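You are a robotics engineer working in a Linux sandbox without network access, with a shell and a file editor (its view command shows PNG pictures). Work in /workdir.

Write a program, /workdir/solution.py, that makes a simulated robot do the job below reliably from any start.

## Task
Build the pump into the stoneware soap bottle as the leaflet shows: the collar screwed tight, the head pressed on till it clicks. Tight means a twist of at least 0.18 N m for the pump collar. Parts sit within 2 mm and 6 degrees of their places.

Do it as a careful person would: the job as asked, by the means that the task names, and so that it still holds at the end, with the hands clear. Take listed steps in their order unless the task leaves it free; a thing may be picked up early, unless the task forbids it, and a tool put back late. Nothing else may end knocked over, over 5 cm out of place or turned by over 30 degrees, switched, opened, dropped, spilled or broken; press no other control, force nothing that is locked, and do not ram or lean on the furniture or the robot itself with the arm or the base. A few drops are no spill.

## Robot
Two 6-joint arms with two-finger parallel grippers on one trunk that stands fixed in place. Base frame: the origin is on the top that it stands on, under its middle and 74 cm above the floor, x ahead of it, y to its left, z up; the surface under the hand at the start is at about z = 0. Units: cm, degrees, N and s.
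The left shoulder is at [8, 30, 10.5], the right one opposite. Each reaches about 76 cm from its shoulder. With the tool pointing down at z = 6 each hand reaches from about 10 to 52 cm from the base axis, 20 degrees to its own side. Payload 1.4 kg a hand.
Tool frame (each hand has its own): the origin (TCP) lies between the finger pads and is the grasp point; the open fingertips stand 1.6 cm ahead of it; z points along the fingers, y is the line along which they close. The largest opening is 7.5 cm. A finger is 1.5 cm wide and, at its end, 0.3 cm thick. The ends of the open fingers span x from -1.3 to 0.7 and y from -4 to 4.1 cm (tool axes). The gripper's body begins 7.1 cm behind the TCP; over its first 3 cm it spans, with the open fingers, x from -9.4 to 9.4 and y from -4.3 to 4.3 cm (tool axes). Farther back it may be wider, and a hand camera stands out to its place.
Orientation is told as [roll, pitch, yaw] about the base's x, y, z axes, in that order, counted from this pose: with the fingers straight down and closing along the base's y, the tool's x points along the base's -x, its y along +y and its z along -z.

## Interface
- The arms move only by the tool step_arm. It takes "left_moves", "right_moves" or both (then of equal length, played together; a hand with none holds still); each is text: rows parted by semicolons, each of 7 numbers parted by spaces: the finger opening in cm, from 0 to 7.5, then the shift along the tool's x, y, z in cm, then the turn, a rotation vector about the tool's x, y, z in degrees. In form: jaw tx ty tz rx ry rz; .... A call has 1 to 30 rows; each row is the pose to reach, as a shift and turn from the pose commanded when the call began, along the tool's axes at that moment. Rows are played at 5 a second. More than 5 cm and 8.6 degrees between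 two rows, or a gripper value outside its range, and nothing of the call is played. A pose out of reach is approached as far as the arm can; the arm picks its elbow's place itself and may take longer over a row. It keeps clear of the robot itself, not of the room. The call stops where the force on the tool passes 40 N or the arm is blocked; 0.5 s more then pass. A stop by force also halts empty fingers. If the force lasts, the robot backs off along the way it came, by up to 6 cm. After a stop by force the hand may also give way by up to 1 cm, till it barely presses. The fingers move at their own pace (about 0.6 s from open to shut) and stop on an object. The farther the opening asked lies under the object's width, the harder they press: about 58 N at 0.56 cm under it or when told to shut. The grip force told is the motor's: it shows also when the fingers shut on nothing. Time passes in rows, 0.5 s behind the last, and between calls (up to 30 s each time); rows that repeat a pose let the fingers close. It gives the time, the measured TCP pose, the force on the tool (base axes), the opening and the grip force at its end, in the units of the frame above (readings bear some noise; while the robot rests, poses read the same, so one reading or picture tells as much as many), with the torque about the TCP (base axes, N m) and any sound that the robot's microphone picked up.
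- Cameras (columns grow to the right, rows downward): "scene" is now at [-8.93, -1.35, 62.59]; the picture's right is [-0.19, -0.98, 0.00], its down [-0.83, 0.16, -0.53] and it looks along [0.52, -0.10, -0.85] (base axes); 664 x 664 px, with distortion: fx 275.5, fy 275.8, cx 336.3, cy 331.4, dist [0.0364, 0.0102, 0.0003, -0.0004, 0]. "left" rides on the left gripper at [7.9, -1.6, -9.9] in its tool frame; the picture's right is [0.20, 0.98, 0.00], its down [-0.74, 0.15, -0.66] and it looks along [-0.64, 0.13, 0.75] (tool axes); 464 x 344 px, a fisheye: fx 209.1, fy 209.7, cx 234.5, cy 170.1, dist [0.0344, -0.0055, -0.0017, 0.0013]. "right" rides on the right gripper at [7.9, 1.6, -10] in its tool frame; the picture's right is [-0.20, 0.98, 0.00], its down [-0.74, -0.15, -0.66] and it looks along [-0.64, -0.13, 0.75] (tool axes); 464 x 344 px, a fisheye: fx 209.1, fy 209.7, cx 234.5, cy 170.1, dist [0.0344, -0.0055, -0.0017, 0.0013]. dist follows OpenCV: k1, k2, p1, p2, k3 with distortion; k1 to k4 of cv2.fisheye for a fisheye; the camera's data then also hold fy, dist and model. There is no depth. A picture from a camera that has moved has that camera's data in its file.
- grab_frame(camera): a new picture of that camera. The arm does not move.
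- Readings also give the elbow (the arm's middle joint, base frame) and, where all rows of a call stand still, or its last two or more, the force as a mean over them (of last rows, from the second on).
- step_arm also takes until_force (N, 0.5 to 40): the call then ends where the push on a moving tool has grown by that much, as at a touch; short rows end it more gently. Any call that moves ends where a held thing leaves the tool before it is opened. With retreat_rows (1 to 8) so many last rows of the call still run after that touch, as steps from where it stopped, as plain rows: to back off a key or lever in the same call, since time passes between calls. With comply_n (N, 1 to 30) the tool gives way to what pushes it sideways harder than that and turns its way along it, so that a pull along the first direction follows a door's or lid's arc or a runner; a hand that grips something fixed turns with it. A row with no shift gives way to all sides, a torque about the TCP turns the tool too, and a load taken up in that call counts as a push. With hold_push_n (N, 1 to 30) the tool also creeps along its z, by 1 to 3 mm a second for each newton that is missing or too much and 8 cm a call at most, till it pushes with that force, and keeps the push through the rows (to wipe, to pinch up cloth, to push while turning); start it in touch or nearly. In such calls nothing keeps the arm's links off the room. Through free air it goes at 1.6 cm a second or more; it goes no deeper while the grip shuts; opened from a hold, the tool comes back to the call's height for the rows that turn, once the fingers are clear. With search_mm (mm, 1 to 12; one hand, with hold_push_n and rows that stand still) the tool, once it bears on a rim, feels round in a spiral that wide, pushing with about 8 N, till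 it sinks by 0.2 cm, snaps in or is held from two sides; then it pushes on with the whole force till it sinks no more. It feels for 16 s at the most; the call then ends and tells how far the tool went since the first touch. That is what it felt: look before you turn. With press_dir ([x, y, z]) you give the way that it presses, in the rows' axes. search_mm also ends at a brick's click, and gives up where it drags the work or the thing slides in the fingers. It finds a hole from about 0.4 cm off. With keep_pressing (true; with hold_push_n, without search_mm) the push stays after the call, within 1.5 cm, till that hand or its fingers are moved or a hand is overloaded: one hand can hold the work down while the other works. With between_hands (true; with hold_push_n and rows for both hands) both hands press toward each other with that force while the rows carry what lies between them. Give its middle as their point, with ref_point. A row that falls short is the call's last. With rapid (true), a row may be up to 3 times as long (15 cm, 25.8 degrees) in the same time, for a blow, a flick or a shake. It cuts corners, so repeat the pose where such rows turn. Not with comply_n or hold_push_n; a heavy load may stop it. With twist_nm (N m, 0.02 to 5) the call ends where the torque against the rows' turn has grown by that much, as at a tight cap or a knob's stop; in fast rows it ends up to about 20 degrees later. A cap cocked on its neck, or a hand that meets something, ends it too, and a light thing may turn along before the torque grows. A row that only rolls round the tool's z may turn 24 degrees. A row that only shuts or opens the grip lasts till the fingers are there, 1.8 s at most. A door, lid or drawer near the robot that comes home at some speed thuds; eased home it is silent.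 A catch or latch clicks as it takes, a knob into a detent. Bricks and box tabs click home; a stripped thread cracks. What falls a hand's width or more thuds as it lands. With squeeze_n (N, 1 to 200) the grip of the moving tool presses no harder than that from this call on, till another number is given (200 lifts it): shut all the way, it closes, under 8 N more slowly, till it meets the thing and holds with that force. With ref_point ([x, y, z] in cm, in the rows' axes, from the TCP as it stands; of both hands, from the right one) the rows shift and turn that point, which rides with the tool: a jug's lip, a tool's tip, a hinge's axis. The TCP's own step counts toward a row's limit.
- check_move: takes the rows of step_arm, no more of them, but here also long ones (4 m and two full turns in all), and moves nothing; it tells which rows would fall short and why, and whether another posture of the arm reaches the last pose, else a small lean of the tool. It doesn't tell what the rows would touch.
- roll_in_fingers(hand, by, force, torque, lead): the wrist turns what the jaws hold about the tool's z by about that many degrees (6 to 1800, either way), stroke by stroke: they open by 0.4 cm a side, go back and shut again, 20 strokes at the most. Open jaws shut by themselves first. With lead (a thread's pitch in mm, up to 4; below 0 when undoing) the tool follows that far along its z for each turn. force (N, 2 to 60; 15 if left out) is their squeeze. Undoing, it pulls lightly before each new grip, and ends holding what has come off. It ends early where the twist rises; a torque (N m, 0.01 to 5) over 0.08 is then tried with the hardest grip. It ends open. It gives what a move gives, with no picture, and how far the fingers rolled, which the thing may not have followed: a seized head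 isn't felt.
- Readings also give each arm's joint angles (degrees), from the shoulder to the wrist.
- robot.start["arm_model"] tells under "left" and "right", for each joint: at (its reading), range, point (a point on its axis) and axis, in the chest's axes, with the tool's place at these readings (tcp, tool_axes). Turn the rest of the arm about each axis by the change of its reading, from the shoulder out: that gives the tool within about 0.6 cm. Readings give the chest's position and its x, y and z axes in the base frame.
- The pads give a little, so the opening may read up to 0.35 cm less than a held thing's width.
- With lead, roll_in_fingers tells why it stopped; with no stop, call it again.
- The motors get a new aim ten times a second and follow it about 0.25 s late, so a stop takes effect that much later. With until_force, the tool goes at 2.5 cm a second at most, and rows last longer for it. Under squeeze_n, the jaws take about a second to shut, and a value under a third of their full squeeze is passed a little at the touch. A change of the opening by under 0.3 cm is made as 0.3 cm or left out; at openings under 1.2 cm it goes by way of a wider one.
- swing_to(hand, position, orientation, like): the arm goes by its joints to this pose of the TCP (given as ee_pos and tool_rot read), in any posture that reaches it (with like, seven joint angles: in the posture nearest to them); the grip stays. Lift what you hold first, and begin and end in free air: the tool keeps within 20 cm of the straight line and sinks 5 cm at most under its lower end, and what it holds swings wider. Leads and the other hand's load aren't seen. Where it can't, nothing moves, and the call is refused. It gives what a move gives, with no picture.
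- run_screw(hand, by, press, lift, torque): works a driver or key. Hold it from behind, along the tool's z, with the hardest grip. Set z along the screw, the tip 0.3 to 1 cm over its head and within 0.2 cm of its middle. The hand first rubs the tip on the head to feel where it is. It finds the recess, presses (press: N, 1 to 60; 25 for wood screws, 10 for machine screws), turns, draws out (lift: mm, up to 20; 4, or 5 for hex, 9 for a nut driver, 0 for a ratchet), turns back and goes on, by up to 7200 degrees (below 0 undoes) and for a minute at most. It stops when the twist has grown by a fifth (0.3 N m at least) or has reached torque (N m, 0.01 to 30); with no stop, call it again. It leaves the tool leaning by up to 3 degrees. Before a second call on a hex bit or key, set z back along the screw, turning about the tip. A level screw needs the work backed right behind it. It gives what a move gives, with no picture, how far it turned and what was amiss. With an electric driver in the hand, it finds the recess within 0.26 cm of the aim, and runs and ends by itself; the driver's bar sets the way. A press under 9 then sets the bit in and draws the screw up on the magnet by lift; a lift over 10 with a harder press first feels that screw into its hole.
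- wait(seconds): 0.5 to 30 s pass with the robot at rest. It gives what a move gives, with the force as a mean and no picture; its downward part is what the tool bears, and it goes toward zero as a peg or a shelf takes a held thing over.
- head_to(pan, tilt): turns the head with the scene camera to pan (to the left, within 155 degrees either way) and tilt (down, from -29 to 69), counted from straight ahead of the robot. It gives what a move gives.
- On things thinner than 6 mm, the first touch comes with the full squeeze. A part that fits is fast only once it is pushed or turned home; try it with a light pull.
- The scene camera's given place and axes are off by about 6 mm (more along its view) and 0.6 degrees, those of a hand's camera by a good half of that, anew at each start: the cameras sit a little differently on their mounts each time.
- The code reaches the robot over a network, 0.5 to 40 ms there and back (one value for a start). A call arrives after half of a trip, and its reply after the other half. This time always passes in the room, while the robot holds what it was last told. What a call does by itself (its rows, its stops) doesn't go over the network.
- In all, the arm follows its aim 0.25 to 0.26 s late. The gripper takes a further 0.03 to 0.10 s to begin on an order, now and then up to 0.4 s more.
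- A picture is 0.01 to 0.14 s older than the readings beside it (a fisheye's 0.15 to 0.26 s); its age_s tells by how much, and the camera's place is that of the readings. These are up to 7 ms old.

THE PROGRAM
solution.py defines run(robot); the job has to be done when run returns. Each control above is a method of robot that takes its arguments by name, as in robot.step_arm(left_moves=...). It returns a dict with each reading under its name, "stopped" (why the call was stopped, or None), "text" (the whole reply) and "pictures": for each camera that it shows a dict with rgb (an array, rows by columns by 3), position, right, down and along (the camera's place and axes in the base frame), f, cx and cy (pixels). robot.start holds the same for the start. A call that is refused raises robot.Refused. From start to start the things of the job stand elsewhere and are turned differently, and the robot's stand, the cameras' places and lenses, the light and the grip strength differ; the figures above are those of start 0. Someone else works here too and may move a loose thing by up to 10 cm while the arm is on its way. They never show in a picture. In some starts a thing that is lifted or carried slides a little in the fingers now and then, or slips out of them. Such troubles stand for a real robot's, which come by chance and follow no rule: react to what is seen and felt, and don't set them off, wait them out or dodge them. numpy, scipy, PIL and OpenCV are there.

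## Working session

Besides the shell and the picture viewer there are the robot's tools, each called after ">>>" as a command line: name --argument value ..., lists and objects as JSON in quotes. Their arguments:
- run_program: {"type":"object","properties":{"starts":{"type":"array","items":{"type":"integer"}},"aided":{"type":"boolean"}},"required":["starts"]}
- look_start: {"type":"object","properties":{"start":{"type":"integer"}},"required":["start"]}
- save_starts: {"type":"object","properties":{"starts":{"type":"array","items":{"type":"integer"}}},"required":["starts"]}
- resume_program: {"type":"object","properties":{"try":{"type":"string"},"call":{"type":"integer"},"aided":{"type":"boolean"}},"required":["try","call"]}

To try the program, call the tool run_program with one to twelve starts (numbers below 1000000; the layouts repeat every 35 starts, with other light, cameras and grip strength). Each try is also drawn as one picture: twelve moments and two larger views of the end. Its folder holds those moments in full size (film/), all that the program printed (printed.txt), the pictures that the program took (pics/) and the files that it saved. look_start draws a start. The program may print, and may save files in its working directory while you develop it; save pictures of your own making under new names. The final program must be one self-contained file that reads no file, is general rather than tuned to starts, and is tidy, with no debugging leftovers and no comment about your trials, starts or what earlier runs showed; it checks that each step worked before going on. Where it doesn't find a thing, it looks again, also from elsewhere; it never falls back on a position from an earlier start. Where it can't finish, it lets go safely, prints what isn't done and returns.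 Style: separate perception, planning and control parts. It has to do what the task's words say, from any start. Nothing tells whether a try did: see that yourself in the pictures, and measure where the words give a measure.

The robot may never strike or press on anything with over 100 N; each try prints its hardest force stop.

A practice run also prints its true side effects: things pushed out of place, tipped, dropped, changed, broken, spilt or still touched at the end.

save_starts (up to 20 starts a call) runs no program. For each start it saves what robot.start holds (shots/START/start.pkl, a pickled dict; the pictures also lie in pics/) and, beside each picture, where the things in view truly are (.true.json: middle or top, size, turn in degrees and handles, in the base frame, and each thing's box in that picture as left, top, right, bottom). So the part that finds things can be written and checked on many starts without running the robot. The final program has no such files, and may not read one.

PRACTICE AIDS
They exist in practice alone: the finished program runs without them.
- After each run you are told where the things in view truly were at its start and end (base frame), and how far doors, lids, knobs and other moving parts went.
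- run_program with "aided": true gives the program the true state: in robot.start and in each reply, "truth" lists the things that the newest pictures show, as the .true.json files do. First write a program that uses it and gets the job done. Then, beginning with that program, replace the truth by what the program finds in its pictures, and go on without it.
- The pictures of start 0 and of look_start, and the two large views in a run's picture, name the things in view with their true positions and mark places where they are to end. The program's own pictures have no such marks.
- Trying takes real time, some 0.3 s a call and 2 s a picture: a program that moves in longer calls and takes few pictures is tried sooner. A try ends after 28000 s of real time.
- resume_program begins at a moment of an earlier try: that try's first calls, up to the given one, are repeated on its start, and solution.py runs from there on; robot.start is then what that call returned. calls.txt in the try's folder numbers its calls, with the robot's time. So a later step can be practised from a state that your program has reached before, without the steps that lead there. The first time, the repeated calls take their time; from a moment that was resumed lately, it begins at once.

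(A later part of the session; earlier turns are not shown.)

```bash
cd /workdir; cat src/60_work.py | head -520
```

```text
# ======================================================================================
# CONTROL 2: getting about, taking parts and putting them in
# ======================================================================================


def note(*words):
    pass


class Mover:
    """Takes the hands from place to place."""

    def __init__(self, link, eyes, finder):
        self.link, self.arms, self.eyes, self.finder = link, link.arms, eyes, finder
        self.room, self.things = eyes.room, eyes.room.things
        self.planner = Planner(self.room, self.arms)
        self.watcher = None

    def other(self, arm):
        return self.arms[OTHER[arm.hand]]

    def posture(self, arm, tool):
        q = self.planner.joints(arm.hand, tool, -2)
        if q is None:
            raise Trouble(f"the {arm.hand} arm does not reach")
        return q

    def _drive(self, arm, goal, need):
        """Follows a route with this much room, if there is one; tells whether the arm arrived."""
        if not self.room.steadied and self.finder.bottle_has_moved():
            raise Trouble("the bottle has been moved")
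        if not arm.counted:
            arm.recount()
        route = self.planner.route(arm.hand, goal, need) if self.planner.clearance(arm.hand, goal) > 0.3 else None
        return bool(route) and arm.follow(route, pace=2.8 if arm.held else 3.5, hold=2)

    def travel(self, arm, goal):
        for need in (2.0, 2.0, 1.2, 0.6):
            if self._drive(arm, goal, need):
                return
            note("no way", arm.hand, need, self.planner.clearance(arm.hand, goal), self.planner.clearance(arm.hand, arm.angles))
            if not self.room.steadied:
                self.park(self.other(arm))
        raise Trouble(f"the {arm.hand} arm finds no way")

    def park(self, arm):
        rest = self.planner.rest(arm.hand)
        if arm is self.watcher:
            self.watcher = None
        return np.abs(arm.angles - rest).max() < 3 or self._drive(arm, rest, 2.0) or self._drive(arm, rest, 0.8)

    def make_room(self, arm, tools, gap):
        """Parks the other arm if it is near any of these poses."""
        figures = [arm.figure(self.posture(arm, tool), gap) for tool in tools]
        if min(spheres_apart(figure.spheres, self.other(arm).standing.spheres) for figure in figures) < 6:
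            self.park(self.other(arm))

    def withdraw(self, arm):
        """Takes a hand straight out of a tight place: upwards, or backwards where that is roomier."""
        def roominess(way):
            postures = [self.planner.joints(arm.hand, shifted(arm.tool, way * far), -2) for far in (0.7, 1.5, 3)]
            return sum(-9 if q is None else min(1, self.planner.clearance(arm.hand, q)) for q in postures)

        for _ in range(5):
            if self.planner.clearance(arm.hand, arm.angles) > 1.2:
                return
            way = UP if arm.held else max((UP, -arm.tool[:3, 2]), key=roominess)
            if not arm.line(shifted(arm.tool, way * 3)):
                return

    def look_at(self, arm, points, distances, elevations, skip=(), earlier=()):
        """A picture that has some points in plain view, from another side than the earlier ones; or None."""
        target, screens = points.mean(0), [self.other(arm).standing, *self.room.obstacles(skip)]

        def cost(spot):
            q, eye = spot
            turn = min([60] + [angle_between(eye - target, picture.eye - target) for picture in earlier])
            return sweep(q - arm.angles) - 200 * self.planner.view(arm.hand, q, points, screens).mean() - 1.5 * turn

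        spots = self.planner.lookouts(arm.hand, target, distances, elevations, 2.0, 16)
        if not spots:
            return None
        self.travel(arm, min(spots, key=cost)[0])
        return self.eyes.look(arm.hand)

    def post(self, arm, target, tall, tools):
        """Sends the other hand to where its camera sees the target from the side while arm takes these poses."""
        other, self.watcher = self.other(arm), None
        goal = self.planner.post(other.hand, target, tall, [arm.figure(self.posture(arm, tool)) for tool in tools])
        if goal is None:
            self.park(other)
        else:
            if self.planner.clearance(other.hand, goal) < 2:
                self.park(arm)
            self.travel(other, goal)
            self.watcher = other

    def pictures(self, arm):
        return [self.eyes.look(each.hand) for each in (self.watcher, arm) if each]


class Handler(Mover):
    """Takes parts, passes them from hand to hand and sets them down."""

    GRIP_GAUGE = np.diag(1 / np.array([0.1, 0.1, 0.09, 2, 2, 2]))

    def __init__(self, link, eyes, finder):
        super().__init__(link, eyes, finder)
        self.grasps = Grasps(self.planner)

    def shut_on(self, arm, name, pinch, squeeze=None):
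        arm.fingers(pinch.jaw, squeeze or pinch.squeeze, 8)
        if abs(arm.gap - pinch.width) > 0.45:
            arm.fingers(pinch.width + 1.3, 200)
            raise Missed(f"the fingers did not get hold of the {name}")

    def examine(self, thing):
        """Looks at a loose part from close by till it is clear how it lies."""
        points, pictures = apply(thing.pose, thing.kind.shell), []
        arm = self.arms["left" if points[:, 1].mean() > 0 else "right"]
        self.park(self.other(arm))
        near = 10.5 + thing.kind.radius * 0.7
        for _ in range(4):
            picture = (self.look_at(arm, points, (near, near + 4), (35, 75), [thing], pictures)
                       or self.look_at(arm, points, (near + 4, near + 14), (30, 90), [thing], pictures))
            if picture is None:
                return
            pictures.append(picture)
            sure = self.finder.confirm(thing, pictures)
            if sure is None:
                raise Lost(f"the {thing.kind.name} is not where it was seen", pictures)
            if sure:
                return

    def take(self, step):
        thing = self.things[step.name]
        self.examine(thing)
        way = self.grasps.way(step, thing)
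        if way is None:
            raise Lost(f"no hand can get at the {step.name}")
        note("way", step, way)
        arm = self.arms[way.hand]
        self.make_room(arm, [thing.pose @ way.hold], way.opening)
        arm.fingers(way.opening, 200)
        self.travel(arm, self.posture(arm, shifted(thing.pose @ way.hold, UP * way.rise)))
        for _ in range(3):
            picture = self.eyes.look(arm.hand)
            if not self.finder.refine(thing, picture):
                raise Lost(f"the {step.name} is not where it was seen", [picture])
            tool = thing.pose @ way.hold
            if np.linalg.norm(arm.miss(shifted(tool, UP * way.rise), PAD)[:2]) < 0.45:
                break
            arm.line(shifted(tool, UP * way.rise))
        arm.line(shifted(tool, UP * 0.35))
        arm.settle(tool, PAD, self.GRIP_GAUGE)
        if way.pinch.overhang < 0.1:
            arm.dip(0.3)
            arm.relax()
        note("before grip", step, arm, tool)
        self.shut_on(arm, step.name, way.pinch)
        note("gripped", step, arm, tool)
        arm.hold(thing, way.pinch)
        arm.line(shifted(arm.tool, UP * (way.rise + 1)))
        self.withdraw(arm)
        if arm.gap < way.pinch.jaw + 0.12:
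            self.eyes.sight(arm, [self.eyes.look(arm.hand)], True)
            if thing.support < 0.3:
                arm.release().pose = tool @ inverse(way.hold)
                arm.fingers(way.opening, 200)
                raise Missed(f"the {step.name} has not come up with the fingers")
        return arm

    def sight(self, arm, unsure=False):
        self.eyes.sight(arm, self.pictures(arm), unsure)

    def hand_over(self, giver, step):
        """Passes the held part to the other hand, which grips it from its other end."""
        taker, thing, self.watcher = self.other(giver), giver.held, None
        self.sight(giver, True)
        plan = self.grasps.handover(step, giver.hand, giver.pinch, inverse(thing.seat))
        if plan is None:
            self.set_down(giver)
            raise Trouble(f"the {step.name} can't be passed to the other hand")
        note("handover", plan.cost, plan.place[:3, 3])
        self.make_room(giver, [plan.place @ inverse(thing.seat)], giver.gap)
        self.travel(giver, self.posture(giver, plan.place @ inverse(thing.seat)))
        taker.fingers(plan.pinch.width + 1.2, 200)
        self.travel(taker, self.posture(taker, backed(thing.pose @ plan.hold, 4)))
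        self.watcher = taker
        for distance in (2.2, 0, 0):
            self.sight(giver, distance > 0)
            tool = backed(thing.pose @ plan.hold, distance)
            if np.linalg.norm(difference(tool, taker.tool)[:3]) > 0.6:
                taker.line(tool)
            taker.settle(tool, PAD, self.GRIP_GAUGE / (1 + distance / 2))
        note("before grip", step, taker, tool)
        self.shut_on(taker, step.name, plan.pinch)
        note("gripped", step, taker, tool)
        taker.hold(giver.release(), plan.pinch)
        giver.fingers(giver.pinch.width + 0.9, rows=4)
        giver.line(backed(giver.tool, 4))
        self.watcher = giver
        self.sight(taker, True)
        return taker

    def set_down(self, arm):
        """Puts the held part on a free spot of the board."""
        tool = self.grasps.setting_down(arm.hand, arm.held)
        if tool is None:
            raise Trouble(f"there is no place to put the {arm.held.kind.name}")
        self.make_room(arm, [tool], arm.gap)
        self.travel(arm, self.posture(arm, shifted(tool, UP * 3)))
        arm.line(shifted(tool, UP * 0.3))
        arm.dip(0.45)
        arm.release()
        arm.relax()
        arm.fingers(arm.pinch.width + 1, rows=4)
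        arm.line(shifted(arm.tool, UP * 4))

    def ready(self, arm, step):
        """The hand that holds the part well for putting it in, after handovers if need be."""
        for _ in range(3):
            if arm.pinch in step.pinches and self.grasps.fitting(arm.hand, step, inverse(arm.held.seat))[0] < np.inf:
                return arm
            arm = self.hand_over(arm, step)
        self.set_down(arm)
        raise Trouble(f"the {step.name} is held too awkwardly")


class Fitter(Handler):
    """Puts held parts into the bottle."""

    def mouth(self, step):
        guide = self.things[step.guide]
        return apply(guide.pose, UP * guide.kind.shell[:, 2].max())

    def height(self, thing):
        return apply(inverse(self.things["bottle"].pose), thing.position)[2]

    def goal(self, arm, step, height, spin=None):
        """The tool's pose that has the held part in line with its guide, at this height."""
        bottle, mouth = self.things["bottle"], self.mouth(step)
        turn = rot_between(arm.held.axis, bottle.axis) @ arm.held.pose[:3, :3] if spin is None else rot_z(spin)
        return pose(mouth + bottle.axis * (height - (mouth - bottle.position) @ bottle.axis), turn) @ inverse(arm.held.seat)

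    def sight_over_bottle(self, arm, unsure=False):
        self.sight(arm, unsure)
        bottle = self.things["bottle"]
        if bottle.points > 60 and bottle.support < 0.2:
            raise BottleLost("the bottle is not where it was")

    def line_up(self, arm, step, gate, hover=0.0, aim=(0, 0, 0), unsure=False):
        """Brings the held part into a gate. With hover, a dip by that much will centre it."""
        height, centre, tolerance = gate
        for attempt in range(7):
            self.sight_over_bottle(arm, unsure and not attempt)
            point = apply(arm.held.seat, UP * centre)
            arc = arm.rates(apply(arm.tool, point))[:, 1]
            goal = shifted(self.goal(arm, step, height), arc[:3] * hover / arc[2] + aim)
            gauge = arm.gauge(tolerance, 0.25 if hover else max(0.13, 1.5 * tolerance), 1.5 if hover else 2.0)
            note("gate", step, arm, goal, -arm.miss(goal, point)[:3])
            if excess(gauge @ arm.miss(goal, point)).max() < 1 + attempt / 10:
                return
            arm.settle(goal, point, gauge / 0.9, 6)

    def enter(self, arm, step):
        """Dips the part into a tight opening. Where it rests on the rim instead, it is lifted and aimed anew."""
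        rim = step.rim[0]
        arm.line(self.goal(arm, step, rim + HOVER + 0.1))
        for attempt in range(10):
            aim = rot_z(137.5 * attempt)[:, 0] * 0.045 * np.sqrt(max(0, attempt - 1))
            self.line_up(arm, step, step.rim, HOVER, aim)
            arm.dip(self.height(arm.held) - rim + 0.55)
            if step.kind is HEAD:
                arm.press(PUSH * 8)
            self.sight_over_bottle(arm)
            note("dipped", step, arm, self.height(arm.held) - rim)
            if self.height(arm.held) < rim - 0.25:
                return
            if step.kind is HEAD:
                arm.relax()
            arm.dip(self.height(arm.held) - rim - HOVER)
        raise Trouble(f"the {step.name} does not go in")

    def press_home(self, arm, step):
        """Presses harder and harder till the part clicks."""
        self.link.clicked = False
        arm.fingers(0, 45)
        for _ in range(10):
            if not arm.press(PUSH * 3.5) or self.link.clicked or self.height(arm.held) < step.seat - 0.4:
                break
            note("pressed", arm.force, self.height(arm.held))
        arm.relax()
        arm.relax()
        if not self.link.clicked:
            self.sight_over_bottle(arm, True)
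            if self.height(arm.held) > step.seat + 0.15 or angle_between(arm.held.axis, UP) > 6:
                raise Trouble(f"the {step.name} does not click")

    def put_in(self, arm, step):
        _, spin = self.grasps.fitting(arm.hand, step, inverse(arm.held.seat))
        high = step.gates[0][0]
        self.post(arm, self.mouth(step), 2 * step.kind.radius,
                  [self.goal(arm, step, z, spin) for z in (high + 2, step.release, (high + step.release) / 2)])
        if self.watcher and not self.eyes.measure_bottle([self.eyes.look(self.watcher.hand)]):
            raise BottleLost("the bottle is not where it was")
        self.travel(arm, self.posture(arm, self.goal(arm, step, high + 1.5, spin)))
        self.sight_over_bottle(arm, True)
        if step.kind is not BALL and angle_between(arm.held.axis, UP) > 15:
            raise Trouble(f"the {step.name} has tipped in the fingers")
        for gate in step.gates:
            if not arm.line(self.goal(arm, step, gate[0] + 0.1)):
                raise Trouble(f"the {step.name} can't be brought over the bottle")
            self.line_up(arm, step, gate)
        if step.rim:
            self.enter(arm, step)
        if step.kind is HEAD:
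            self.press_home(arm, step)
        elif self.height(arm.held) > step.release + 0.25:
            arm.dip(self.height(arm.held) - step.release)
        arm.release()
        arm.fingers(arm.pinch.width + 1, rows=4)
        arm.line(shifted(arm.tool, UP * 3.5))

    def look_at_seat(self, arm, step):
        part = self.things[step.name]
        across, tilt = (0.15, 3) if step.kind is GASKET else (0.05, 2.5)
        for sink in (0.2, 0.8):
            pictures = self.pictures(arm)
            if self.eyes.measure_built(part, pictures, sink, tilt, across):
                break
            part.seat = part.home
        else:
            entering = shifted(part.pose, UP * (step.rim[0] - step.seat - 0.3 if step.rim else 0.3))
            at = None if step.kind is BARREL else self.finder.askew(part, entering, self.mouth(step), pictures)
            if at is None:
                raise Lost(f"the {step.name} is not to be seen in its place")
            part.pose = at
            part.home = part.seat
        off, rise = np.linalg.norm(part.seat[:2, 3]), part.seat[2, 3] - step.seat
        note("seat", step, off, rise, angle_between(part.seat[:3, 2], UP))
        if off > 0.3 + across or rise > 0.2 or angle_between(part.seat[:3, 2], UP) > 6:
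            raise Trouble(f"the {step.name} does not sit in its place")

    def look_inside(self, arm, step):
        for viewer in (arm, self.other(arm), arm):
            picture = self.look_at(viewer, self.mouth(step)[None], (8.5, 14), (85, 90), [self.things["barrel"]])
            if picture:
                self.eyes.measure(self.eyes.assembly(), [picture])
                lodged = self.finder.lodged_spring(picture) if step.kind is SPRING else None
                if lodged is not None:
                    self.things[step.name].pose = lodged
                    raise Trouble("the spring has lodged in the barrel's mouth")
                if self.finder.is_inside(step.kind, picture):
                    return
            self.park(viewer)
        raise Lost(f"the {step.name} is not to be seen in the barrel")


class Screwer(Fitter):
    """Screws the collar down."""

    LEFT_OVER = 70  # degrees of thread that are left for the hand that tightens
    TWIST = 0.42  # N m, well over what counts as tight, since the readings are rough

    def swivel(self, arm, start, angle, **options):
        """Turns the tool on about the bottle's axis till it is at this angle from start, anticlockwise
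        from above. With the collar in its fingers it follows the thread."""
        foot, turn = self.things["bottle"].position, difference(arm.tool, start)[5]
        lead = UP * THREAD_PITCH / 360 * (arm.jaw == 0)
        return arm.follow([self.posture(arm, shifted(turned(start, rot_z(each), foot), lead * each))
                           for each in np.linspace(turn, angle, int(abs(angle - turn) / 6.5) + 2)[1:]], 3, **options)

    def collar_grip(self, step, plan, turn=0.0):
        return pose(self.things[step.name].position) @ step.pinch.hold(plan.spin - turn, plan.lean)

    def thread_left(self, arm, step):
        """By how many degrees the collar has still to turn, going by its height."""
        collar = self.things[step.name]
        if not self.eyes.measure_built(collar, self.pictures(arm), 0.15, 1):
            raise Trouble("the collar is not to be seen on the bottle")
        note("stroke", step, arm, self.height(collar))
        return (self.height(collar) - COLLAR_TIGHT) / THREAD_PITCH * 360

    def grip_collar(self, arm, step, plan):
        tool = self.collar_grip(step, plan)
        if np.abs(difference(tool, arm.tool)).max() > 0.6:
            arm.line(tool)
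        arm.settle(tool, PAD, np.diag(1 / np.array([0.1, 0.1, 0.2, 1.5, 1.5, 5])), 5)
        self.shut_on(arm, step.name, step.pinch, 40)
        return arm.tool

    def swing_back(self, arm, step, plan):
        turn = wrap(heading(self.collar_grip(step, plan)[:3, 1]) - heading(arm.tool[:3, 1]))
        self.swivel(arm, arm.tool, turn)

    def run_down(self, step):
        """Turns the collar nearly home in long strokes, bearing down on it to keep the bottle still."""
        plan = self.grasps.spinning(step)
        if plan is None:
            return
        arm, opening = self.arms[plan.hand], step.pinch.width + 1.2
        self.post(arm, self.things[step.name].position + UP, 2,
                  [shifted(self.collar_grip(step, plan, share * plan.angle), UP * rise)
                   for share, rise in ((0, 4), (0, 0), (0.25, 0), (0.75, 0), (1, 0), (1, 4), (0.5, 0))])
        arm.fingers(opening, 200)
        self.travel(arm, self.posture(arm, shifted(self.collar_grip(step, plan), UP * 3.5)))
        lefts = [self.thread_left(arm, step)]
        while lefts[-1] > self.LEFT_OVER + 25 and (len(lefts) < 6 or lefts[-6] - lefts[-1] > 1.5 * plan.angle):
            start, angle = self.grip_collar(arm, step, plan), min(plan.angle, lefts[-1] - self.LEFT_OVER)
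            arm.press(PUSH * 14)
            self.swivel(arm, start, -angle, wrench=PUSH * 14)
            arm.relax()
            arm.fingers(opening)
            self.swing_back(arm, step, plan)
            lefts.append(self.thread_left(arm, step))
        arm.line(shifted(arm.tool, UP * 3.5))

    def twist(self, arm):
        """The torque on a hand about the bottle's axis."""
        lever = (arm.position - self.things["bottle"].position) / 100
        return arm.moment[2] + np.cross(lever, arm.force)[2]

    def steady(self, holder, tool):
        """Takes hold of the bottle's body."""
        bottle = self.things["bottle"]
        offset = tool[:3, 3] - bottle.position
        holder.fingers(7.5, 200)
        self.travel(holder, self.posture(holder, backed(tool, 5)))
        for distance in (2.5, 0):
            self.eyes.measure(self.eyes.assembly(), self.pictures(holder))
            tool = pose(bottle.position + offset, tool[:3, :3])
            holder.line(backed(tool, distance))
        holder.settle(tool, PAD, self.GRIP_GAUGE / 1.5)
        self.shut_on(holder, "bottle", BODY_PINCH)
        self.room.steadied = holder

    def unsteady(self):
        holder, self.room.steadied = self.room.steadied, None
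        holder.relax()
        holder.fingers(7.5, 200, 4)
        holder.line(backed(holder.tool, 5))

    def twist_stroke(self, arm, holder, start, longest):
        """Turns the collar step by step, both arms braced for the torque; tells whether it got tight."""
        braced = turn = firm = twist = 0
        while turn < longest:
            turn = -difference(arm.tool, start)[5] + (3 if twist < 0.12 else 1)
            self.swivel(arm, start, -turn, wrench=np.eye(6)[5] * -braced, hold=2)
            twist = self.twist(arm)
            note("tighten", turn, twist, self.twist(holder), arm, holder, start)
            firm += min(twist, -self.twist(holder)) > 0.7 * self.TWIST
            if twist >= self.TWIST or firm > 7:
                return True
            if twist > max(0.12, braced):
                holder.press(np.eye(6)[5] * (twist - braced), 1)
                braced = twist
        return False

    def tighten(self, step):
        """Turns the collar tight with one hand while the other holds the bottle."""
        plan, hold = self.grasps.tightening(step) or (None, None)
        if plan is None:
            raise Trouble("the hands can't get at the bottle and the collar together")
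        arm, opening = self.arms[plan.hand], step.pinch.width + 1.2
        holder, self.watcher = self.other(arm), None
        note("tightening", plan, hold)
        self.park(holder)
        arm.fingers(opening, 200)
        self.travel(arm, self.posture(arm, backed(self.collar_grip(step, plan), 4)))
        self.watcher = arm
        self.steady(holder, hold)
        self.watcher = holder
        left, tight = self.thread_left(arm, step), False
        for _ in range(int((max(left, 0) + 200) / plan.angle) + 1):
            tight = self.twist_stroke(arm, holder, self.grip_collar(arm, step, plan), plan.angle)
            for _ in range(2):
                arm.relax()
                holder.relax()
            arm.fingers(opening)
            if tight:
                break
            self.swing_back(arm, step, plan)
            self.thread_left(arm, step)
        arm.line(backed(arm.tool, 4))
        self.unsteady()
        if not tight:
            raise Trouble("the collar does not get tight")
        return arm

    def screw(self, step):
        self.run_down(step)
        arm = self.tighten(step)
        if self.thread_left(arm, step) > 200:
            raise Trouble("the collar has stuck before it is home")
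```

```bash
cd /workdir; cat src/70_job.py; cat src/34_eyes.py
```

```text
# ======================================================================================
# THE JOB: the leaflet's steps in their order, each checked and tried again if it failed
# ======================================================================================


class Job:
    ATTEMPTS = 12
    HEAD_TURNS = [(0, 58), (15, 50), (-15, 50), (0, 66)]

    def __init__(self, robot):
        self.link = Link(robot)
        self.arms, self.eyes = self.link.arms, Eyes(self.link)
        self.room = self.finder = self.worker = None
        self.to_do = [step.name for step in STEPS]
        self.let_go = None  # the step's part and its arm, once it has been let go over the bottle

    def _scene_pictures(self):
        """The first picture of the scene camera, then new ones with the head turned."""
        yield self.link.robot.start["pictures"]["scene"]
        for pan, tilt in self.HEAD_TURNS:
            self.link.call("head_to", pan=pan, tilt=tilt)
            yield self.link.call("grab_frame", camera="scene")["pictures"]["scene"]

    def get_bearings(self):
        """Finds the board, the leaflet and the bottle."""
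        for data in self._scene_pictures():
            picture = Picture(data)
            picture.screens = [arm.standing for arm in self.arms.values()]
            board = self.eyes.find_board(picture)
            if board:
                self.room = self.eyes.room = Room(board)
                self.finder, picture = Finder(self.eyes), self.eyes.develop("scene", data)
                self.finder.find_leaflet(picture)
                if self.finder.find_bottle(picture):
                    self.worker = Screwer(self.link, self.eyes, self.finder)
                    return
        raise Trouble("the board with the bottle is not to be seen")

    def _insist(self, move, *arguments):
        """Tries a move again if the bottle was moved meanwhile; tells whether it was made."""
        for _ in range(2):
            try:
                move(*arguments)
                return True
            except Slipped:
                raise
            except Trouble as trouble:
                print(trouble)
        return False

    def park(self):
        for arm in self.arms.values():
            self._insist(self.worker.park, arm)

    def survey(self, arm):
        """Pictures of a hand's side of the table from several directions."""
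        pictures = [self.eyes.look(arm.hand) for q in survey_postures(self.worker.planner, arm.hand, 3)
                    if self._insist(self.worker.travel, arm, q)]
        self._insist(self.worker.park, arm)
        return pictures

    def take_stock(self, pictures):
        """Finds the parts in these pictures. The gasket and the ball are first taken to be on their pegs."""
        things = self.room.things
        for name in self.to_do:
            things.pop(name, None)
        for kind in PEG_SEATS:
            self.room.expect_on_peg(kind)
        for kind in LOOKS:
            if kind.name not in things:
                self.finder.find(kind, pictures)

    def prepare(self):
        """Learns how the arms differ from their readings, and where the parts are."""
        for hand, arm in self.arms.items():
            self.eyes.learn_fingers(self.eyes.develop(hand, self.link.robot.start["pictures"][hand]))
            arm.recount()
        self.park()
        for hand, arm in self.arms.items():
            self.eyes.learn_fingers(self.eyes.look(hand))
            arm.fingers(1.4)
            self.eyes.learn_fingers(self.eyes.look(hand))
        self.take_stock([self.eyes.look("scene")])
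        pictures = [picture for arm in self.arms.values() for picture in self.survey(arm)]
        self.take_stock([self.eyes.look("scene"), *pictures])

    def search(self, step, pictures):
        """Looks for a part with the scene camera, then with each hand's, and last in the bottle or on its peg."""
        self.park()
        pictures = [self.eyes.look("scene"), *pictures]
        for arm in (None, *self.arms.values()):
            pictures += self.survey(arm) if arm else []
            if self.finder.find(step.kind, pictures):
                return
        self.finder.letdowns.clear()
        if self.let_go:
            self.room.things[step.name], arm = self.let_go
            self.check(step, arm)
        elif step.kind in PEG_SEATS:
            self.room.expect_on_peg(step.kind)
        else:
            raise Lost(f"the {step.name} is not to be found")

    def holding(self):
        return next((arm for arm in self.arms.values() if arm.held), None)

    def check(self, step, arm):
        """Makes sure that a part which was let go over the bottle sits in its place."""
        part, bottle = self.room.things[step.name], self.room.things["bottle"]
        self.let_go = part, arm
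        part.ride(bottle)
        seat = pose(UP * step.seat, rot_between(part.seat[:3, 2], UP) @ part.seat[:3, :3])
        part.home, part.seat, part.play = seat, seat, spread([0.05, 0.05, 0.04], [0.3, 0.3, 0])
        self.room.built.append(step.name)
        try:
            if step.kind in (BALL, SPRING):
                self.worker.look_inside(arm, step)
            else:
                self.worker.look_at_seat(arm, step)
        except Trouble:
            self.room.built.remove(step.name)
            raise

    def free_hands(self):
        for arm in sorted(self.arms.values(), key=lambda arm: arm is self.room.steadied):
            arm.relax()
            if arm.held is None and arm.jaw < 0.5:
                arm.fingers(arm.gap + 1.2, 200, 4)
            self.worker.withdraw(arm)
        self.room.steadied = None

    def recover(self, step, trouble):
        """Gets the hands clear after a trouble, and forgets what has turned out wrong."""
        self.free_hands()
        part, letdowns = self.room.things.get(step.name), self.finder.letdowns
        if isinstance(trouble, BottleLost):
            self.park()
            self.finder.bottle_has_moved()
        elif part is None or self.holding() or step.name in self.room.built:
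            return
        elif isinstance(trouble, Slipped):
            if np.linalg.norm((part.position - self.worker.mouth(step))[:2]) < 1.2:
                self.check(step, trouble.arm)
            else:
                del self.room.things[step.name]
        elif isinstance(trouble, (Lost, Missed)):
            letdowns.append(apply(part.pose, part.kind.middle))
            if isinstance(trouble, Lost) or len(letdowns) > 1:
                del self.room.things[step.name]

    def build(self, step):
        trouble, disproofs, self.let_go, self.finder.letdowns = None, [], None, []
        for _ in range(self.ATTEMPTS):
            try:
                if trouble:
                    self.recover(step, trouble)
                if step.name not in self.room.things:
                    self.search(step, disproofs)
                if step.name not in self.room.built:
                    arm = self.worker.ready(self.holding() or self.worker.take(step), step)
                    self.worker.put_in(arm, step)
                    self.check(step, arm)
                if step.kind is COLLAR:
                    self.worker.screw(step)
                self.to_do.remove(step.name)
                return
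            except Trouble as error:
                print(error)
                trouble = error
                disproofs = disproofs[-2:] + error.pictures if isinstance(error, Lost) else []
        raise Trouble(f"the {step.name} could not be fitted")

    def clear_away(self):
        """Puts down what is still held and takes the hands away."""
        try:
            self.free_hands()
            if self.holding():
                self._insist(self.worker.set_down, self.holding())
        except Slipped as trouble:
            print(trouble)
        self.park()

    def run(self):
        try:
            self.get_bearings()
            self.prepare()
            for step in STEPS:
                self.build(step)
        except Trouble as trouble:
            print(trouble)
        if self.worker:
            self.clear_away()
        print("Not done: " + ", ".join(self.to_do) if self.to_do else "The pump is built.")


def run(robot):
    Job(robot).run()


def facing_grid(picture, middle, up, rows, columns, cell=0.06):
    """Points round middle on a plane that faces the camera, the rows rising along up."""
    ray = unit(middle - picture.eye)
    across = unit(np.cross(ray, up))
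    return middle + cell * (np.arange(-rows, rows + 1)[:, None, None] * np.cross(across, ray)
                            + np.arange(-columns, columns + 1)[:, None] * across)


def coil_shift(spring, pictures, screens):
    """How far a spring has slid along its axis, going by where its stripes end: to its outline,
    one coil's edge is as good as the next."""
    shifts, middle = np.arange(-0.9, 0.91, 0.03), apply(spring.pose, SPRING.middle)
    scores, ups = -8 * shifts ** 2, np.arange(-40, 41) * 0.06
    for picture in pictures:
        points, ray = facing_grid(picture, middle, spring.axis, 40, 8), unit(middle - picture.eye)
        shade = np.log(picture.sample(picture.project(points)).mean(-1) + 20)
        fine, coarse = (cv2.GaussianBlur(shade, (0, 0), 1.2, sigmaY=blur) for blur in (0.6, 1.2))
        stripes = cv2.GaussianBlur(np.abs(fine - coarse), (0, 0), 1)
        seen = picture.sees(points)
        for screen in screens:
            seen[seen] = ~screen.hides(picture.eye, points[seen] + 3 * ray, 0.15)
        core = stripes[seen & (np.abs(ups) < 0.9)[:, None]]
        if len(core) > 20:
            evidence = np.clip(np.log(stripes / np.median(core) + 1e-3) + 1, -0.7, 0.7) * seen
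            sine, cosine = np.linalg.norm(np.cross(ray, spring.axis)), abs(ray @ spring.axis)
            scores += soft(0.1 + 1.1 * sine + 0.68 * cosine - np.abs(ups - shifts[:, None] * sine), 0.06) @ evidence.mean(1)
    return shifts[scores.argmax()]


class Eyes:
    """Takes pictures and pins each of them to the board, whose place defines the world."""

    # a held part's play in the fingers (cm and degrees, in the tool's axes), and the reaches of its fit
    FIRM = [0.04, 0.03, 0.04], [0.7, 1, 0.5], (10, 3, 2, 2)
    LOOSE = [0.25, 0.03, 0.25], [1.5, 5, 1], (20, 5, 2, 2)

    def __init__(self, link):
        self.link, self.arms = link, link.arms
        self.room = None
        self.scene = None

    def find_board(self, picture):
        """The largest blue patch on the table, as a board with its long side facing the robot."""
        x, y = np.meshgrid(np.arange(5, 65, 0.25), np.arange(-45, 45, 0.25), indexing="ij")
        colours = picture.sample(picture.project(np.stack([x, y, np.full_like(x, BOARD_TOP)], -1)))
        blue = (blueness(colours) > 0.04) & (colours.max(-1) > 50)
        blue = cv2.morphologyEx(blue.astype(np.uint8), cv2.MORPH_OPEN, np.ones((9, 9)))
        count, labels, stats, _ = cv2.connectedComponentsWithStats(blue)
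        if count < 2:
            return None
        patch = labels == 1 + stats[1:, cv2.CC_STAT_AREA].argmax()
        middle, size, turn = cv2.minAreaRect(np.column_stack([x[patch], y[patch]]).astype(np.float32))
        turn = wrap(2 * (turn + 90 * (size[0] > size[1]))) / 2
        board = Thing(BOARD, pose([*middle, 0], rot_z(turn)), spread([2, 2, 0], [0, 0, 5]))
        fit([board], [picture], (10, 6, 4, 2, 2))
        board.cov = spread(0, 0)
        return board if board.support > 0.3 else None

    def look(self, camera):
        return self.develop(camera, self.link.call("grab_frame", camera=camera)["pictures"][camera])

    def develop(self, camera, data):
        picture = Picture(data)
        picture.camera = camera
        picture.bottles = [copy.copy(thing) for thing in self.room.things.values() if thing.kind is BOTTLE]
        arm = self.arms.get(camera)
        if arm:
            arm.true_to(None)
            picture.pose, picture.cov = arm.calibration.camera(arm.reading, arm.lag)
        elif self.scene is not None and np.allclose(self.scene[0], picture.pose, atol=0.05):
            picture.pose, picture.cov = self.scene[1], self.scene[2] + spread(0.02, 0.02)
        given, cov = picture.pose, picture.cov
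        picture.screens = [each.standing for each in self.arms.values()]
        doubt = 3.6 * np.sqrt(4 * np.trace(cov[:3, :3]) + np.trace(cov[3:, 3:]))
        reaches = (30, 20, 10, 5, 3, 2) if doubt > 2.5 and arm else (10, 5, 3, 2) if doubt > 1.2 else (5, 2)
        board = self.room.board
        fit([board], [picture], reaches, self.room.obstacles())
        if board.support * board.points < 20:
            picture.pose, picture.cov = given, cov
        elif arm:
            arm.calibration.learn_board(arm.reading, arm.lag, picture, given, cov)
            arm.update()
        else:
            self.scene = Picture(data).pose, picture.pose, picture.cov
        if arm:
            arm.true_to(picture.pose @ inverse(arm.calibration.mount))
        picture.screens = [each.standing for each in self.arms.values()]
        return picture

    def learn_fingers(self, picture):
        """Corrects the camera's seat on the hand by where the empty fingers show."""
        arm = self.arms[picture.camera]
        fingers = Thing(finger_pair(arm.gap), np.eye(4), spread(0.02, 0.2))
        view = copy.copy(picture)
        expected, cov = arm.calibration.mount, spread(0.25, 0.25)
        view.pose, view.cov, view.screens = expected, cov, []
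        fit([fingers], [view], (8, 5, 3, 2))
        if fingers.support > 0.4:
            arm.calibration.learn_fingers(view, expected, cov)
            arm.update()

    def measure(self, things, pictures, reaches=(6, 3, 2, 2)):
        """Fits things to pictures, and takes over what that shows of where the hands are."""
        fit(things, pictures, reaches, self.room.obstacles(things))
        self._true_hands(pictures)
        note("measured", things, pictures)

    def _true_hands(self, pictures):
        for picture in pictures:
            if picture.camera in self.arms:
                arm = self.arms[picture.camera]
                arm.true_to(picture.pose @ inverse(arm.calibration.mount))

    def measure_bottle(self, pictures):
        """Measures where the bottle stands, also if it has been pushed a little; tells whether it was seen."""
        bottle = self.room.things["bottle"]
        before = bottle.pose
        for doubt, reaches, enough in ((0.25, (12, 3, 2), 0.55), (1.0, (30, 8, 3, 2), 0.35)):
            self.measure(self.assembly(doubt), pictures, reaches)
            if bottle.support > enough:
                return True
            bottle.pose = before
        return False

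    def measure_built(self, part, pictures, sink, tilt, across=0.05):
        """Measures how a part sits in the bottle; tells whether it was seen there."""
        shown = self.assembly()
        part.cov = spread([across, across, sink], [tilt, tilt, 5 * (part.kind is HEAD)])
        self.measure(shown, pictures, (10, 4, 2, 2))
        if part.support > 0.3:
            part.home = part.seat
        return part.support > 0.3

    def assembly(self, doubt=0.12):
        """The bottle and the built parts that show, set up for a fit."""
        things, built = self.room.things, self.room.built
        bottle = things["bottle"]
        if not self.room.steadied:
            bottle.pose = pose([*bottle.position[:2], self.room.floor(bottle.position)])
        bottle.cov = spread([doubt, doubt, 0.01], np.array([0.1, 0.1, 0]) * (5 if self.room.steadied else 1))
        shown, covers = [bottle], {"gasket": "barrel", "barrel": "collar", "ball": "barrel", "spring": "barrel"}
        for name in built[1:]:
            part = things[name]
            if covers.get(name) not in built:
                part.seat, part.cov = part.home, part.play
                shown.append(part)
        return shown

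    @staticmethod
    def _seat_in(fingers, held, grip, seat, tip, shift, turn):
        """Sets a held part up for a fit: centred between the fingers, tipped so far about their
        closing line, and with this much play."""
        seat = shifted(seat, [0, -apply(seat, grip)[1], 0])
        held.carrier, held.seat = fingers, turned(seat, rot_y(tip), apply(seat, grip))
        lever = np.hstack([np.eye(6, 3), twists_about(np.eye(3), apply(held.pose, [grip]), held.position)])
        lever = lever @ np.kron(np.eye(2), fingers.pose[:3, :3])
        if held.kind is SPRING:
            lever[:3] -= 0.95 * np.outer(held.axis, held.axis @ lever[:3])
            turn = np.minimum(turn, 1.5)
        held.cov = lever @ spread(shift, turn) @ lever.T

    def sight(self, arm, pictures, unsure=False):
        """Measures a held part against the fingers and the bottle. A part that has slid or tipped
        in the fingers is found by further, wider fits."""
        held, own = arm.held, next(picture for picture in pictures if picture.camera == arm.hand)
        for picture in pictures:
            picture.screens = [self.arms[OTHER[arm.hand]].standing]
        fingers = Thing(finger_pair(arm.gap), arm.tool, spread(0.03, 0.1))
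        fingers.ride(own)
        bodies = [*pictures, *[self.room.things[name] for name in self.room.built], fingers, held]
        before, best = [(body.seat, body.cov) for body in bodies], None
        trials = [(0, self.LOOSE, 0), (0, self.FIRM, 0.08)] if unsure else [(0, self.FIRM, 0), (0, self.LOOSE, 0.08)]
        if unsure and len(pictures) > 1 and held.kind not in (SPRING, BARREL):
            trials += [(tip, self.LOOSE, 0.1) for tip in (20, -20, 40, -40, 60, -60)]
        for tip, (shift, turn, reaches), margin in trials:
            for body, (seat, cov) in zip(bodies, before):
                body.seat, body.cov = seat, cov
            self._seat_in(fingers, held, arm.pinch.point, held.seat, tip, shift, turn)
            things = [*self.assembly(), fingers] + [held] * (held.kind is not BALL)
            fit(things, sorted(pictures, key=lambda picture: picture is own), reaches, self.room.obstacles(things))
            support = things[-1].support
            if best is None or support - margin > best[0]:
                best = support - 0.1 * bool(tip), support, things[0].support, [(body.seat, body.cov) for body in bodies]
            if support > 0.6 or held.kind is BALL:
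                break
        _, held.support, things[0].support, fitted = best
        for body, (seat, cov) in zip(bodies, fitted):
            body.seat, body.cov = seat, cov
        if held.kind is SPRING:
            held.pose = shifted(held.pose, held.axis * coil_shift(held, pictures, [fingers, self.room.things["barrel"]]))
        held.carrier, tool = arm, fingers.pose
        self._true_hands(pictures)
        arm.true_to(tool)
        note("measured", [thing for thing in things if thing is not fingers], pictures)
```

```bash
cd /workdir; cat src/50_control.py; cat src/31_kinds.py
```

```text
# ======================================================================================
# CONTROL: moving soft arms with sticky joints to where they are wanted
# ======================================================================================


PUSH = np.array([0, 0, -1.0, 0, 0, 0])  # a wrench of one newton downwards


class Trouble(Exception):
    """A step did not work."""


class Slipped(Trouble):
    """A held part has left an arm's fingers."""

    def __init__(self, message, arm):
        super().__init__(message)
        self.arm = arm


class Missed(Trouble):
    """The fingers have not got hold of a thing."""


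class BottleLost(Trouble):
    """The bottle is not where it was thought to be."""


class Lost(Trouble):
    """A part is not where it was thought to be, as some pictures show."""

    def __init__(self, message, pictures=()):
        super().__init__(message)
        self.pictures = list(pictures)


def excess(error):
    """How far a weighed error of the tool goes beyond its tolerances (1 is just within): across, upright, turned."""
    return np.array([np.linalg.norm(error[:2]), abs(error[2]), np.linalg.norm(error[3:])])


class Arm(Body):
    """One arm. It keeps count of the pose commanded, since the robot's rows are relative to it."""

    FRICTION = np.array([0.35, 0.3, 0.4, 0.6, 0.65, 0.62])  # degrees by which an unloaded joint trails
    LOAD_FRICTION = 0.14  # the share of a joint's torque that is lost as well
    JERK = np.array([0.11, 0.14, 0.16, 0.14, 0.15, 0.17])  # scatter of a small step, degrees

    def __init__(self, link, hand, start):
        self.link, self.hand = link, hand
        self.calibration = Calibration(hand, self._joints_in(start))
        self.drag = np.zeros((2, 6))  # learnt: how much more each joint trails, forwards and backwards
        self.command, self.jaw = None, 7.5
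        self.held, self.pinch, self.truing = None, None, np.eye(4)
        self.read(start)

    def _joints_in(self, reply):
        """The joint angles of a reply, refined by the TCP's place, which is told more finely."""
        side = SIDE[self.hand]
        q = (np.delete(reply[self.hand + "_joint angles"], 2) - [0, 0, 90, 0, 90, 0]) * [-side, 1, 1, 1, side, -side]
        points, axes, tool = chain(self.hand, q)
        rates = twists_about(axes, points, tool[:3, 3])[:3]
        miss = reply[self.hand + "_ee_pos"] - tool[:3, 3]
        return q + rates.T @ np.linalg.solve(rates @ rates.T + 0.05 * np.eye(3), miss)

    def read(self, reply):
        """Takes in a reply's readings. A stop of either arm makes the measured pose the commanded one."""
        self.reading = self._joints_in(reply)
        self.gap = reply[self.hand + "_finger_gap"]
        self.force = np.array(reply[self.hand + "_contact_force"])
        self.moment = np.array(reply[self.hand + "_moment"])
        if self.command is None or reply.get("stopped"):
            self.command, self.counted = self.reading, False
        self.update()

    def update(self):
        self.lag = self.command - self.reading
        self.base = self.truing @ self.calibration.base
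        self.angles = self.reading + self.calibration.errors(self.reading, self.lag)
        self.standing = self.figure(self.angles)
        self.tool = self.seat = self.standing.tool

    def true_to(self, tool=None):
        """Takes the tool to be where a picture has just shown it; with None, forgets that."""
        self.truing = np.eye(4) if tool is None else tool @ inverse(self.tool) @ self.truing
        self.update()

    def figure(self, q, gap=None, loaded=True):
        load = None
        if loaded and self.held is not None:
            shell = apply(self.held.seat, self.held.kind.shell)
            load = np.pad(shell, ((0, 0), (0, 1)), constant_values=0.1)
        return Figure(self.hand, self.base, q, self.gap if gap is None else gap, load)

    def recount(self):
        """In free air: gives the arm an absolute command, so that the count is right again."""
        reading, tool = self.reading, forward(self.hand, self.reading)
        turn = Rotation.from_matrix(tool[:3, :3] @ TOOL_DOWN).as_euler("xyz", degrees=True)
        reply = self.link.call("swing_to", hand=self.hand, position=tool[:3, 3].tolist(), orientation=turn.tolist())
        if reply and not reply["stopped"]:
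            self.command, self.counted = reading, True
            self.update()

    def play(self, commands, **options):
        """Plays joint commands as rows; tells whether all of them were played."""
        rows = []
        for command in commands:
            last = rows[-1] if rows else self.command
            step = difference(forward(self.hand, command), forward(self.hand, last))
            count = int(max(np.linalg.norm(step[:3]) / 3.6, np.linalg.norm(step[3:]) / 7.2)) + 1
            rows += list(np.linspace(last, command, count + 1)[1:])
        for first in range(0, len(rows), 30):
            back = inverse(forward(self.hand, self.command))
            steps = [back @ forward(self.hand, row) for row in rows[first:first + 30]]
            text = ";".join(" ".join(f"{v:.4f}" for v in (self.jaw, *t[:3, 3], *rotvec(t))) for t in steps)
            before, self.command = self.command, rows[first:first + 30][-1]
            reply = self.link.call("step_arm", **{self.hand + "_moves": text}, **options)
            if reply is None:
                self.command = before
                self.update()
                return False
            cut_short = reply["stopped"] or "out of reach" in reply["text"]
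            if cut_short:
                self.command = None
                self.read(reply)
            if self.held and (self.gap < self.pinch.width - 0.7 or "left the tool" in (reply["stopped"] or "")):
                raise Slipped(f"the {self.release().kind.name} slipped out of the fingers", self)
            if cut_short:
                return False
        return True

    def hold(self, thing, pinch):
        thing.ride(self)
        self.held, self.pinch = thing, pinch

    def release(self):
        thing, self.held = self.held, None
        thing.ride(None)
        return thing

    def trail(self, angles, way):
        """By how many degrees the joints trail their command when they turn these ways (+1, 0, -1)."""
        load = np.abs(weight_torques(self.hand, angles)) * self.LOAD_FRICTION / STIFFNESS
        return way * (self.FRICTION + load + np.where(way > 0, *self.drag))

    def _learn(self, way, start):
        """After a free move: joints that followed show their friction, those that stuck a lower bound of it."""
        excess = way * (self.lag - self.trail(self.angles, way))
        followed = way * (self.reading - start) > 0.12
        change = np.where(followed, 0.25 * np.clip(excess, -0.4, 0.4), 0.3 * np.clip(excess, 0, 0.4))
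        self.drag = np.clip(self.drag + change * np.array([way > 0, way < 0]), -0.3, 0.7)

    def _command_for(self, angles, lag):
        reading = angles - self.calibration.errors(angles - self.calibration.values[12:18], lag)
        return np.clip(reading + lag, JOINT_LOW, JOINT_HIGH)

    def effort(self, angles, wrench):
        """How far the commands must lead for the tool to exert this force (N) and torque (N m)."""
        points, axes, tool = chain(self.hand, angles)
        return twists_about(axes, points, tool[:3, 3]).T @ (wrench / np.repeat([100 * RAD, 1], 3)) / STIFFNESS

    def follow(self, path, pace=2.5, hold=1, wrench=None, **options):
        """Moves through joint angles, pace cm a row, each joint led by as much as it trails."""
        commands, last, lag, start = [], self.angles, self.lag, self.reading
        for angles in path:
            count = int(sweep(angles - last) / 1.75 / pace) + 1
            for point in np.linspace(last, angles, count + 1)[1:]:
                low, high = self.trail(point, -np.ones(6)), self.trail(point, np.ones(6))
                lag = np.clip(lag + 8 * (angles - last) / count, low, high)
                commands.append(self._command_for(point, lag + (0 if wrench is None else self.effort(point, wrench))))
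            last = angles
        done = self.play(commands + commands[-1:] * hold, **options)
        if done and wrench is None:
            self._learn((np.abs(self.reading - start) > 2) * (1 * (lag == high) - (lag == low)), start)
        return done

    def press(self, wrench, rows=3):
        """Builds up a force on what the tool touches, without moving."""
        lead = self.effort(self.angles, wrench)
        return self.play([self.command + lead * min(1, (k + 1) / rows) for k in range(rows + 1)])

    def relax(self):
        """Takes the force off."""
        return self.play([self.command - self.lag * share for share in (0.35, 0.7, 1, 1)])

    def line(self, target, pace=0.8, **options):
        """Moves the tool along a straight line."""
        start, back = self.tool, inverse(self.base)
        way = difference(target, start)
        count = int(max(np.linalg.norm(way[:3]) / 0.5, np.linalg.norm(way[3:]) / 4) / max(1, pace / 0.5)) + 1
        path = [backward(self.hand, back @ moved(start, way * k / count)) for k in range(1, count + 1)]
        return all(q is not None for q in path) and self.follow(path, pace=max(pace, 1.5), **options)

    def rates(self, point):
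        """How a point of the tool moves, and the tool turns, for one degree of each joint."""
        points, axes, _ = chain(self.hand, self.angles)
        return twists_about(axes @ self.base[:3, :3].T, apply(self.base, points), point)

    def shift(self, step, run_up=0.0, free=True):
        """Turns some joints by step and lets the others rest. A stuck joint can't make a very
        small step, so it may first go back by run_up."""
        way, start = np.sign(step), self.reading
        lag = np.where(way == 0, np.clip(self.lag, -0.3 * self.FRICTION, 0.3 * self.FRICTION), self.trail(self.angles, way))
        goal = self._command_for(self.angles + step, lag)
        short = np.abs(step) < run_up
        back = goal - short * (step + way * run_up + self.trail(self.angles, way) - self.trail(self.angles, -way))
        done = self.play([back, back, goal, goal, goal][2 * np.array_equal(back, goal):])
        if done and free:
            self._learn(way * ~short, start)
        return done

    def dip(self, depth):
        """Lowers the tool by the shoulder alone: its arc is nearly upright, and adds no scatter sideways."""
        return self.shift(np.eye(6)[1] * depth / -self.rates(self.position)[2, 1], free=depth < 0)

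    def nudge(self, twist, point, gauge):
        """One small step that moves a point of the tool by twist. Every joint that breaks loose
        adds scatter, so it uses the set of joints that is expected to leave the least error."""
        rates, wanted = gauge @ self.rates(point), gauge @ twist
        scatter = self.JERK ** 2 * (rates ** 2).sum(0) + 0.02
        best = np.inf, None
        for choice in range(1, 64):
            used = choice >> np.arange(6) & 1
            part = rates * used
            step = np.linalg.solve(part.T @ part + 0.05 * np.eye(6), part.T @ wanted)
            cost = ((part @ step - wanted) ** 2).sum() + scatter @ used + 0.05 * step @ step
            if cost < best[0]:
                best = cost, step
        return self.shift(best[1], run_up=0.3)

    def gauge(self, across, upright, turn):
        """Weighs an error of the tool against these tolerances; across is taken across the shoulder's arc."""
        arc = self.rates(self.position)[:3, 1]
        return block_diag(np.vstack([np.c_[np.eye(2), -arc[:2] / arc[2]] / across, UP / upright]), np.eye(3) / turn)

    def miss(self, target, point):
        """The twist that takes a point (in the tool's frame) to where target has it."""
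        return np.r_[apply(target, point) - apply(self.tool, point), difference(target, self.tool)[3:]]

    def settle(self, target, point, gauge, tries=8):
        """Nudges the tool till it is at target as gauge counts."""
        for _ in range(tries):
            twist = self.miss(target, point)
            errors = excess(gauge @ twist)
            turn_first = np.repeat([1, 4 if errors[2] > 1 else 1], 3)[:, None]
            if errors.max() < 1 or not self.nudge(twist, apply(self.tool, point), gauge * turn_first):
                break

    def fingers(self, opening, squeeze=None, rows=2):
        self.jaw = float(np.clip(opening, 0, 7.5))
        return self.play([self.command] * rows, **({} if squeeze is None else {"squeeze_n": squeeze}))


class Link:
    """The connection to the robot; it passes each reply's readings on to the arms."""

    def __init__(self, robot):
        self.robot = robot
        self.arms = {hand: Arm(self, hand, robot.start) for hand in SIDE}
        self.clicked = False

    def call(self, name, **arguments):
        """The reply, or None if the robot refused."""
        try:
            reply = getattr(self.robot, name)(**arguments)
        except self.robot.Refused:
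            return None
        if "left_ee_pos" in reply:
            self.clicked |= "snap" in reply["text"] or "click" in reply["text"]
            for arm in self.arms.values():
                arm.read(reply)
        return reply


def soft(value, width):
    """0 well below zero, 1 well above it."""
    return 0.5 + 0.5 * np.tanh(value / width)


def blueness(rgb):
    return np.log((rgb[..., 2] + 8) / (rgb[..., 0] + 8))


def any_borders(inner, outer):
    return 1.0


def board_borders(inner, outer):
    return (soft(blueness(inner) + 0.03, 0.06) * soft(-0.08 - blueness(outer), 0.06)
            * soft(blueness(inner) - blueness(outer) - 0.25, 0.08)
            * soft(np.minimum(inner.max(-1), outer.max(-1)) - 50, 10))


def black_borders(inner, outer):
    return soft(outer.max(-1) / (inner.max(-1) + 10) - 1.35, 0.15) * soft(120 - inner.max(-1), 15)


def white_borders(inner, outer):
    return soft(0.3 - np.abs(blueness(inner) + 0.05), 0.05) * soft(inner.max(-1) - 30, 12)


def blue_borders(inner, outer):
    return soft(blueness(inner) - 0.45, 0.1) * soft(blueness(inner) - blueness(outer) - 0.15, 0.08)


def brass_borders(inner, outer):
    return soft(-0.1 - blueness(inner), 0.1) * soft(blueness(outer) - blueness(inner), 0.15)


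def wood_borders(inner, outer):
    return soft(-0.25 - blueness(inner), 0.08) * soft(blueness(outer) - blueness(inner) - 0.2, 0.1)


class Kind:
    """What is known of a thing: its solids, and how its edges look."""

    def __init__(self, name, solids, borders, contrast=0.5, opaque=True):
        self.name, self.solids, self.borders, self.contrast, self.opaque = name, solids, borders, contrast, opaque
        self.shell = np.vstack([solid.shell() for solid in solids])
        self.middle = (self.shell.min(0) + self.shell.max(0)) / 2
        self.radius = np.linalg.norm(self.shell - self.middle, axis=1).max() + 0.1


def tube(start, end, radius):
    """A closed cylinder between two points."""
    start, end = np.array(start, float), np.array(end, float)
    length = np.linalg.norm(end - start)
    return Lathe([(0, 0), (radius, 0), (radius, length), (0, length)], pose(start, rot_between(UP, end - start)))


BOARD = Kind("board", [Slab()], board_borders, 0.2)
BOTTLE = Kind("bottle", [Lathe([(0, 0), (2.75, 0), (2.9, 0.15), (2.9, 8.0), (2.77, 8.45), (2.3, 8.76), (1.47, 8.82),
                                (1.47, 10.35), (1.42, 10.4), (1.14, 10.4), (1.14, 6), (0, 6)], creases=[9])],
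              white_borders)
GASKET = Kind("gasket", [Lathe([(1.1, 0), (1.41, 0), (1.46, 0.05), (1.46, 0.22), (1.41, 0.27), (1.1, 0.27)])],
              black_borders)
BARREL = Kind("barrel", [Lathe([(0, 0), (0.3, 0), (0.3, 5.12), (1.07, 5.81), (1.07, 9.7), (1.455, 9.7), (1.455, 10),
                                (1.065, 10), (1.065, 10.79), (0.82, 10.79), (0.82, 7.1), (0, 7.1)], creases=[9])],
              white_borders, 0.3)
BALL = Kind("ball", [Lathe([(0.6 * np.sin(a), -0.6 * np.cos(a)) for a in np.linspace(0, np.pi, 13)])], any_borders)
SPRING = Kind("spring", [tube([0, 0, 0], [0, 0, 2.2], 0.72)], any_borders, opaque=False)
PISTON = Kind("piston", [Lathe([(0, 0), (0.7, 0), (0.745, 0.05), (0.745, 0.9), (0.7, 0.96), (0.49, 0.96), (0.49, 3.54),
                                (0.45, 3.58), (0, 3.58)])], blue_borders)
COLLAR = Kind("collar", [Lathe([(1.57, 0), (1.88, 0), (1.88, 2.56), (1.83, 2.61), (1.27, 2.61), (1.27, 2.93),
                                (0.56, 2.93), (0.56, 2.3), (1.57, 2.3)], creases=[6])], brass_borders)
HEAD = Kind("head", [Lathe([(0.52, 0), (0.85, 0), (0.85, 0.96), (1.16, 0.96), (1.28, 1.08), (1.28, 2.02), (1.1, 2.2),
                            (0, 2.2), (0, 0.95), (0.52, 0.95)]),
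                     tube([1.1, 0, 1.63], [3.75, 0, 1.63], 0.32), tube([3.65, 0, 1.66], [4.2, 0, 1.25], 0.32)],
            brass_borders)


def finger_pair(gap):
    return Kind("fingers", [loft(*[(z, x0, x1, side * (y0 + gap / 2), side * (y1 + gap / 2))
                                   for z, x0, x1, y0, y1 in sections])
                            for side in (1, -1) for sections in (FINGER_TIP, FINGER_ROOT)], black_borders, 0.3)


def peg(radius, height):
    return Kind("peg", [tube([0, 0, 0], [0, 0, height], radius)], wood_borders)


BLOCK = Kind("block", [loft((0, -2, 2, -2, 2), (3.6, -2, 2, -2, 2))], wood_borders)
PEG_SEATS = {GASKET: (-5.5, 7.5, 2.12), BALL: (-6.0, -8.0, 2.95)}  # on the board, as are the fixtures' places
FIXTURES = [(BLOCK, (6, 13)), (peg(1.12, 0.9), PEG_SEATS[GASKET][:2]), (peg(0.6, 1.15), PEG_SEATS[BALL][:2]),
            (peg(0.42, 0.82), (-4.5, 14)), (peg(0.42, 0.6), (5.5, -14))]
```

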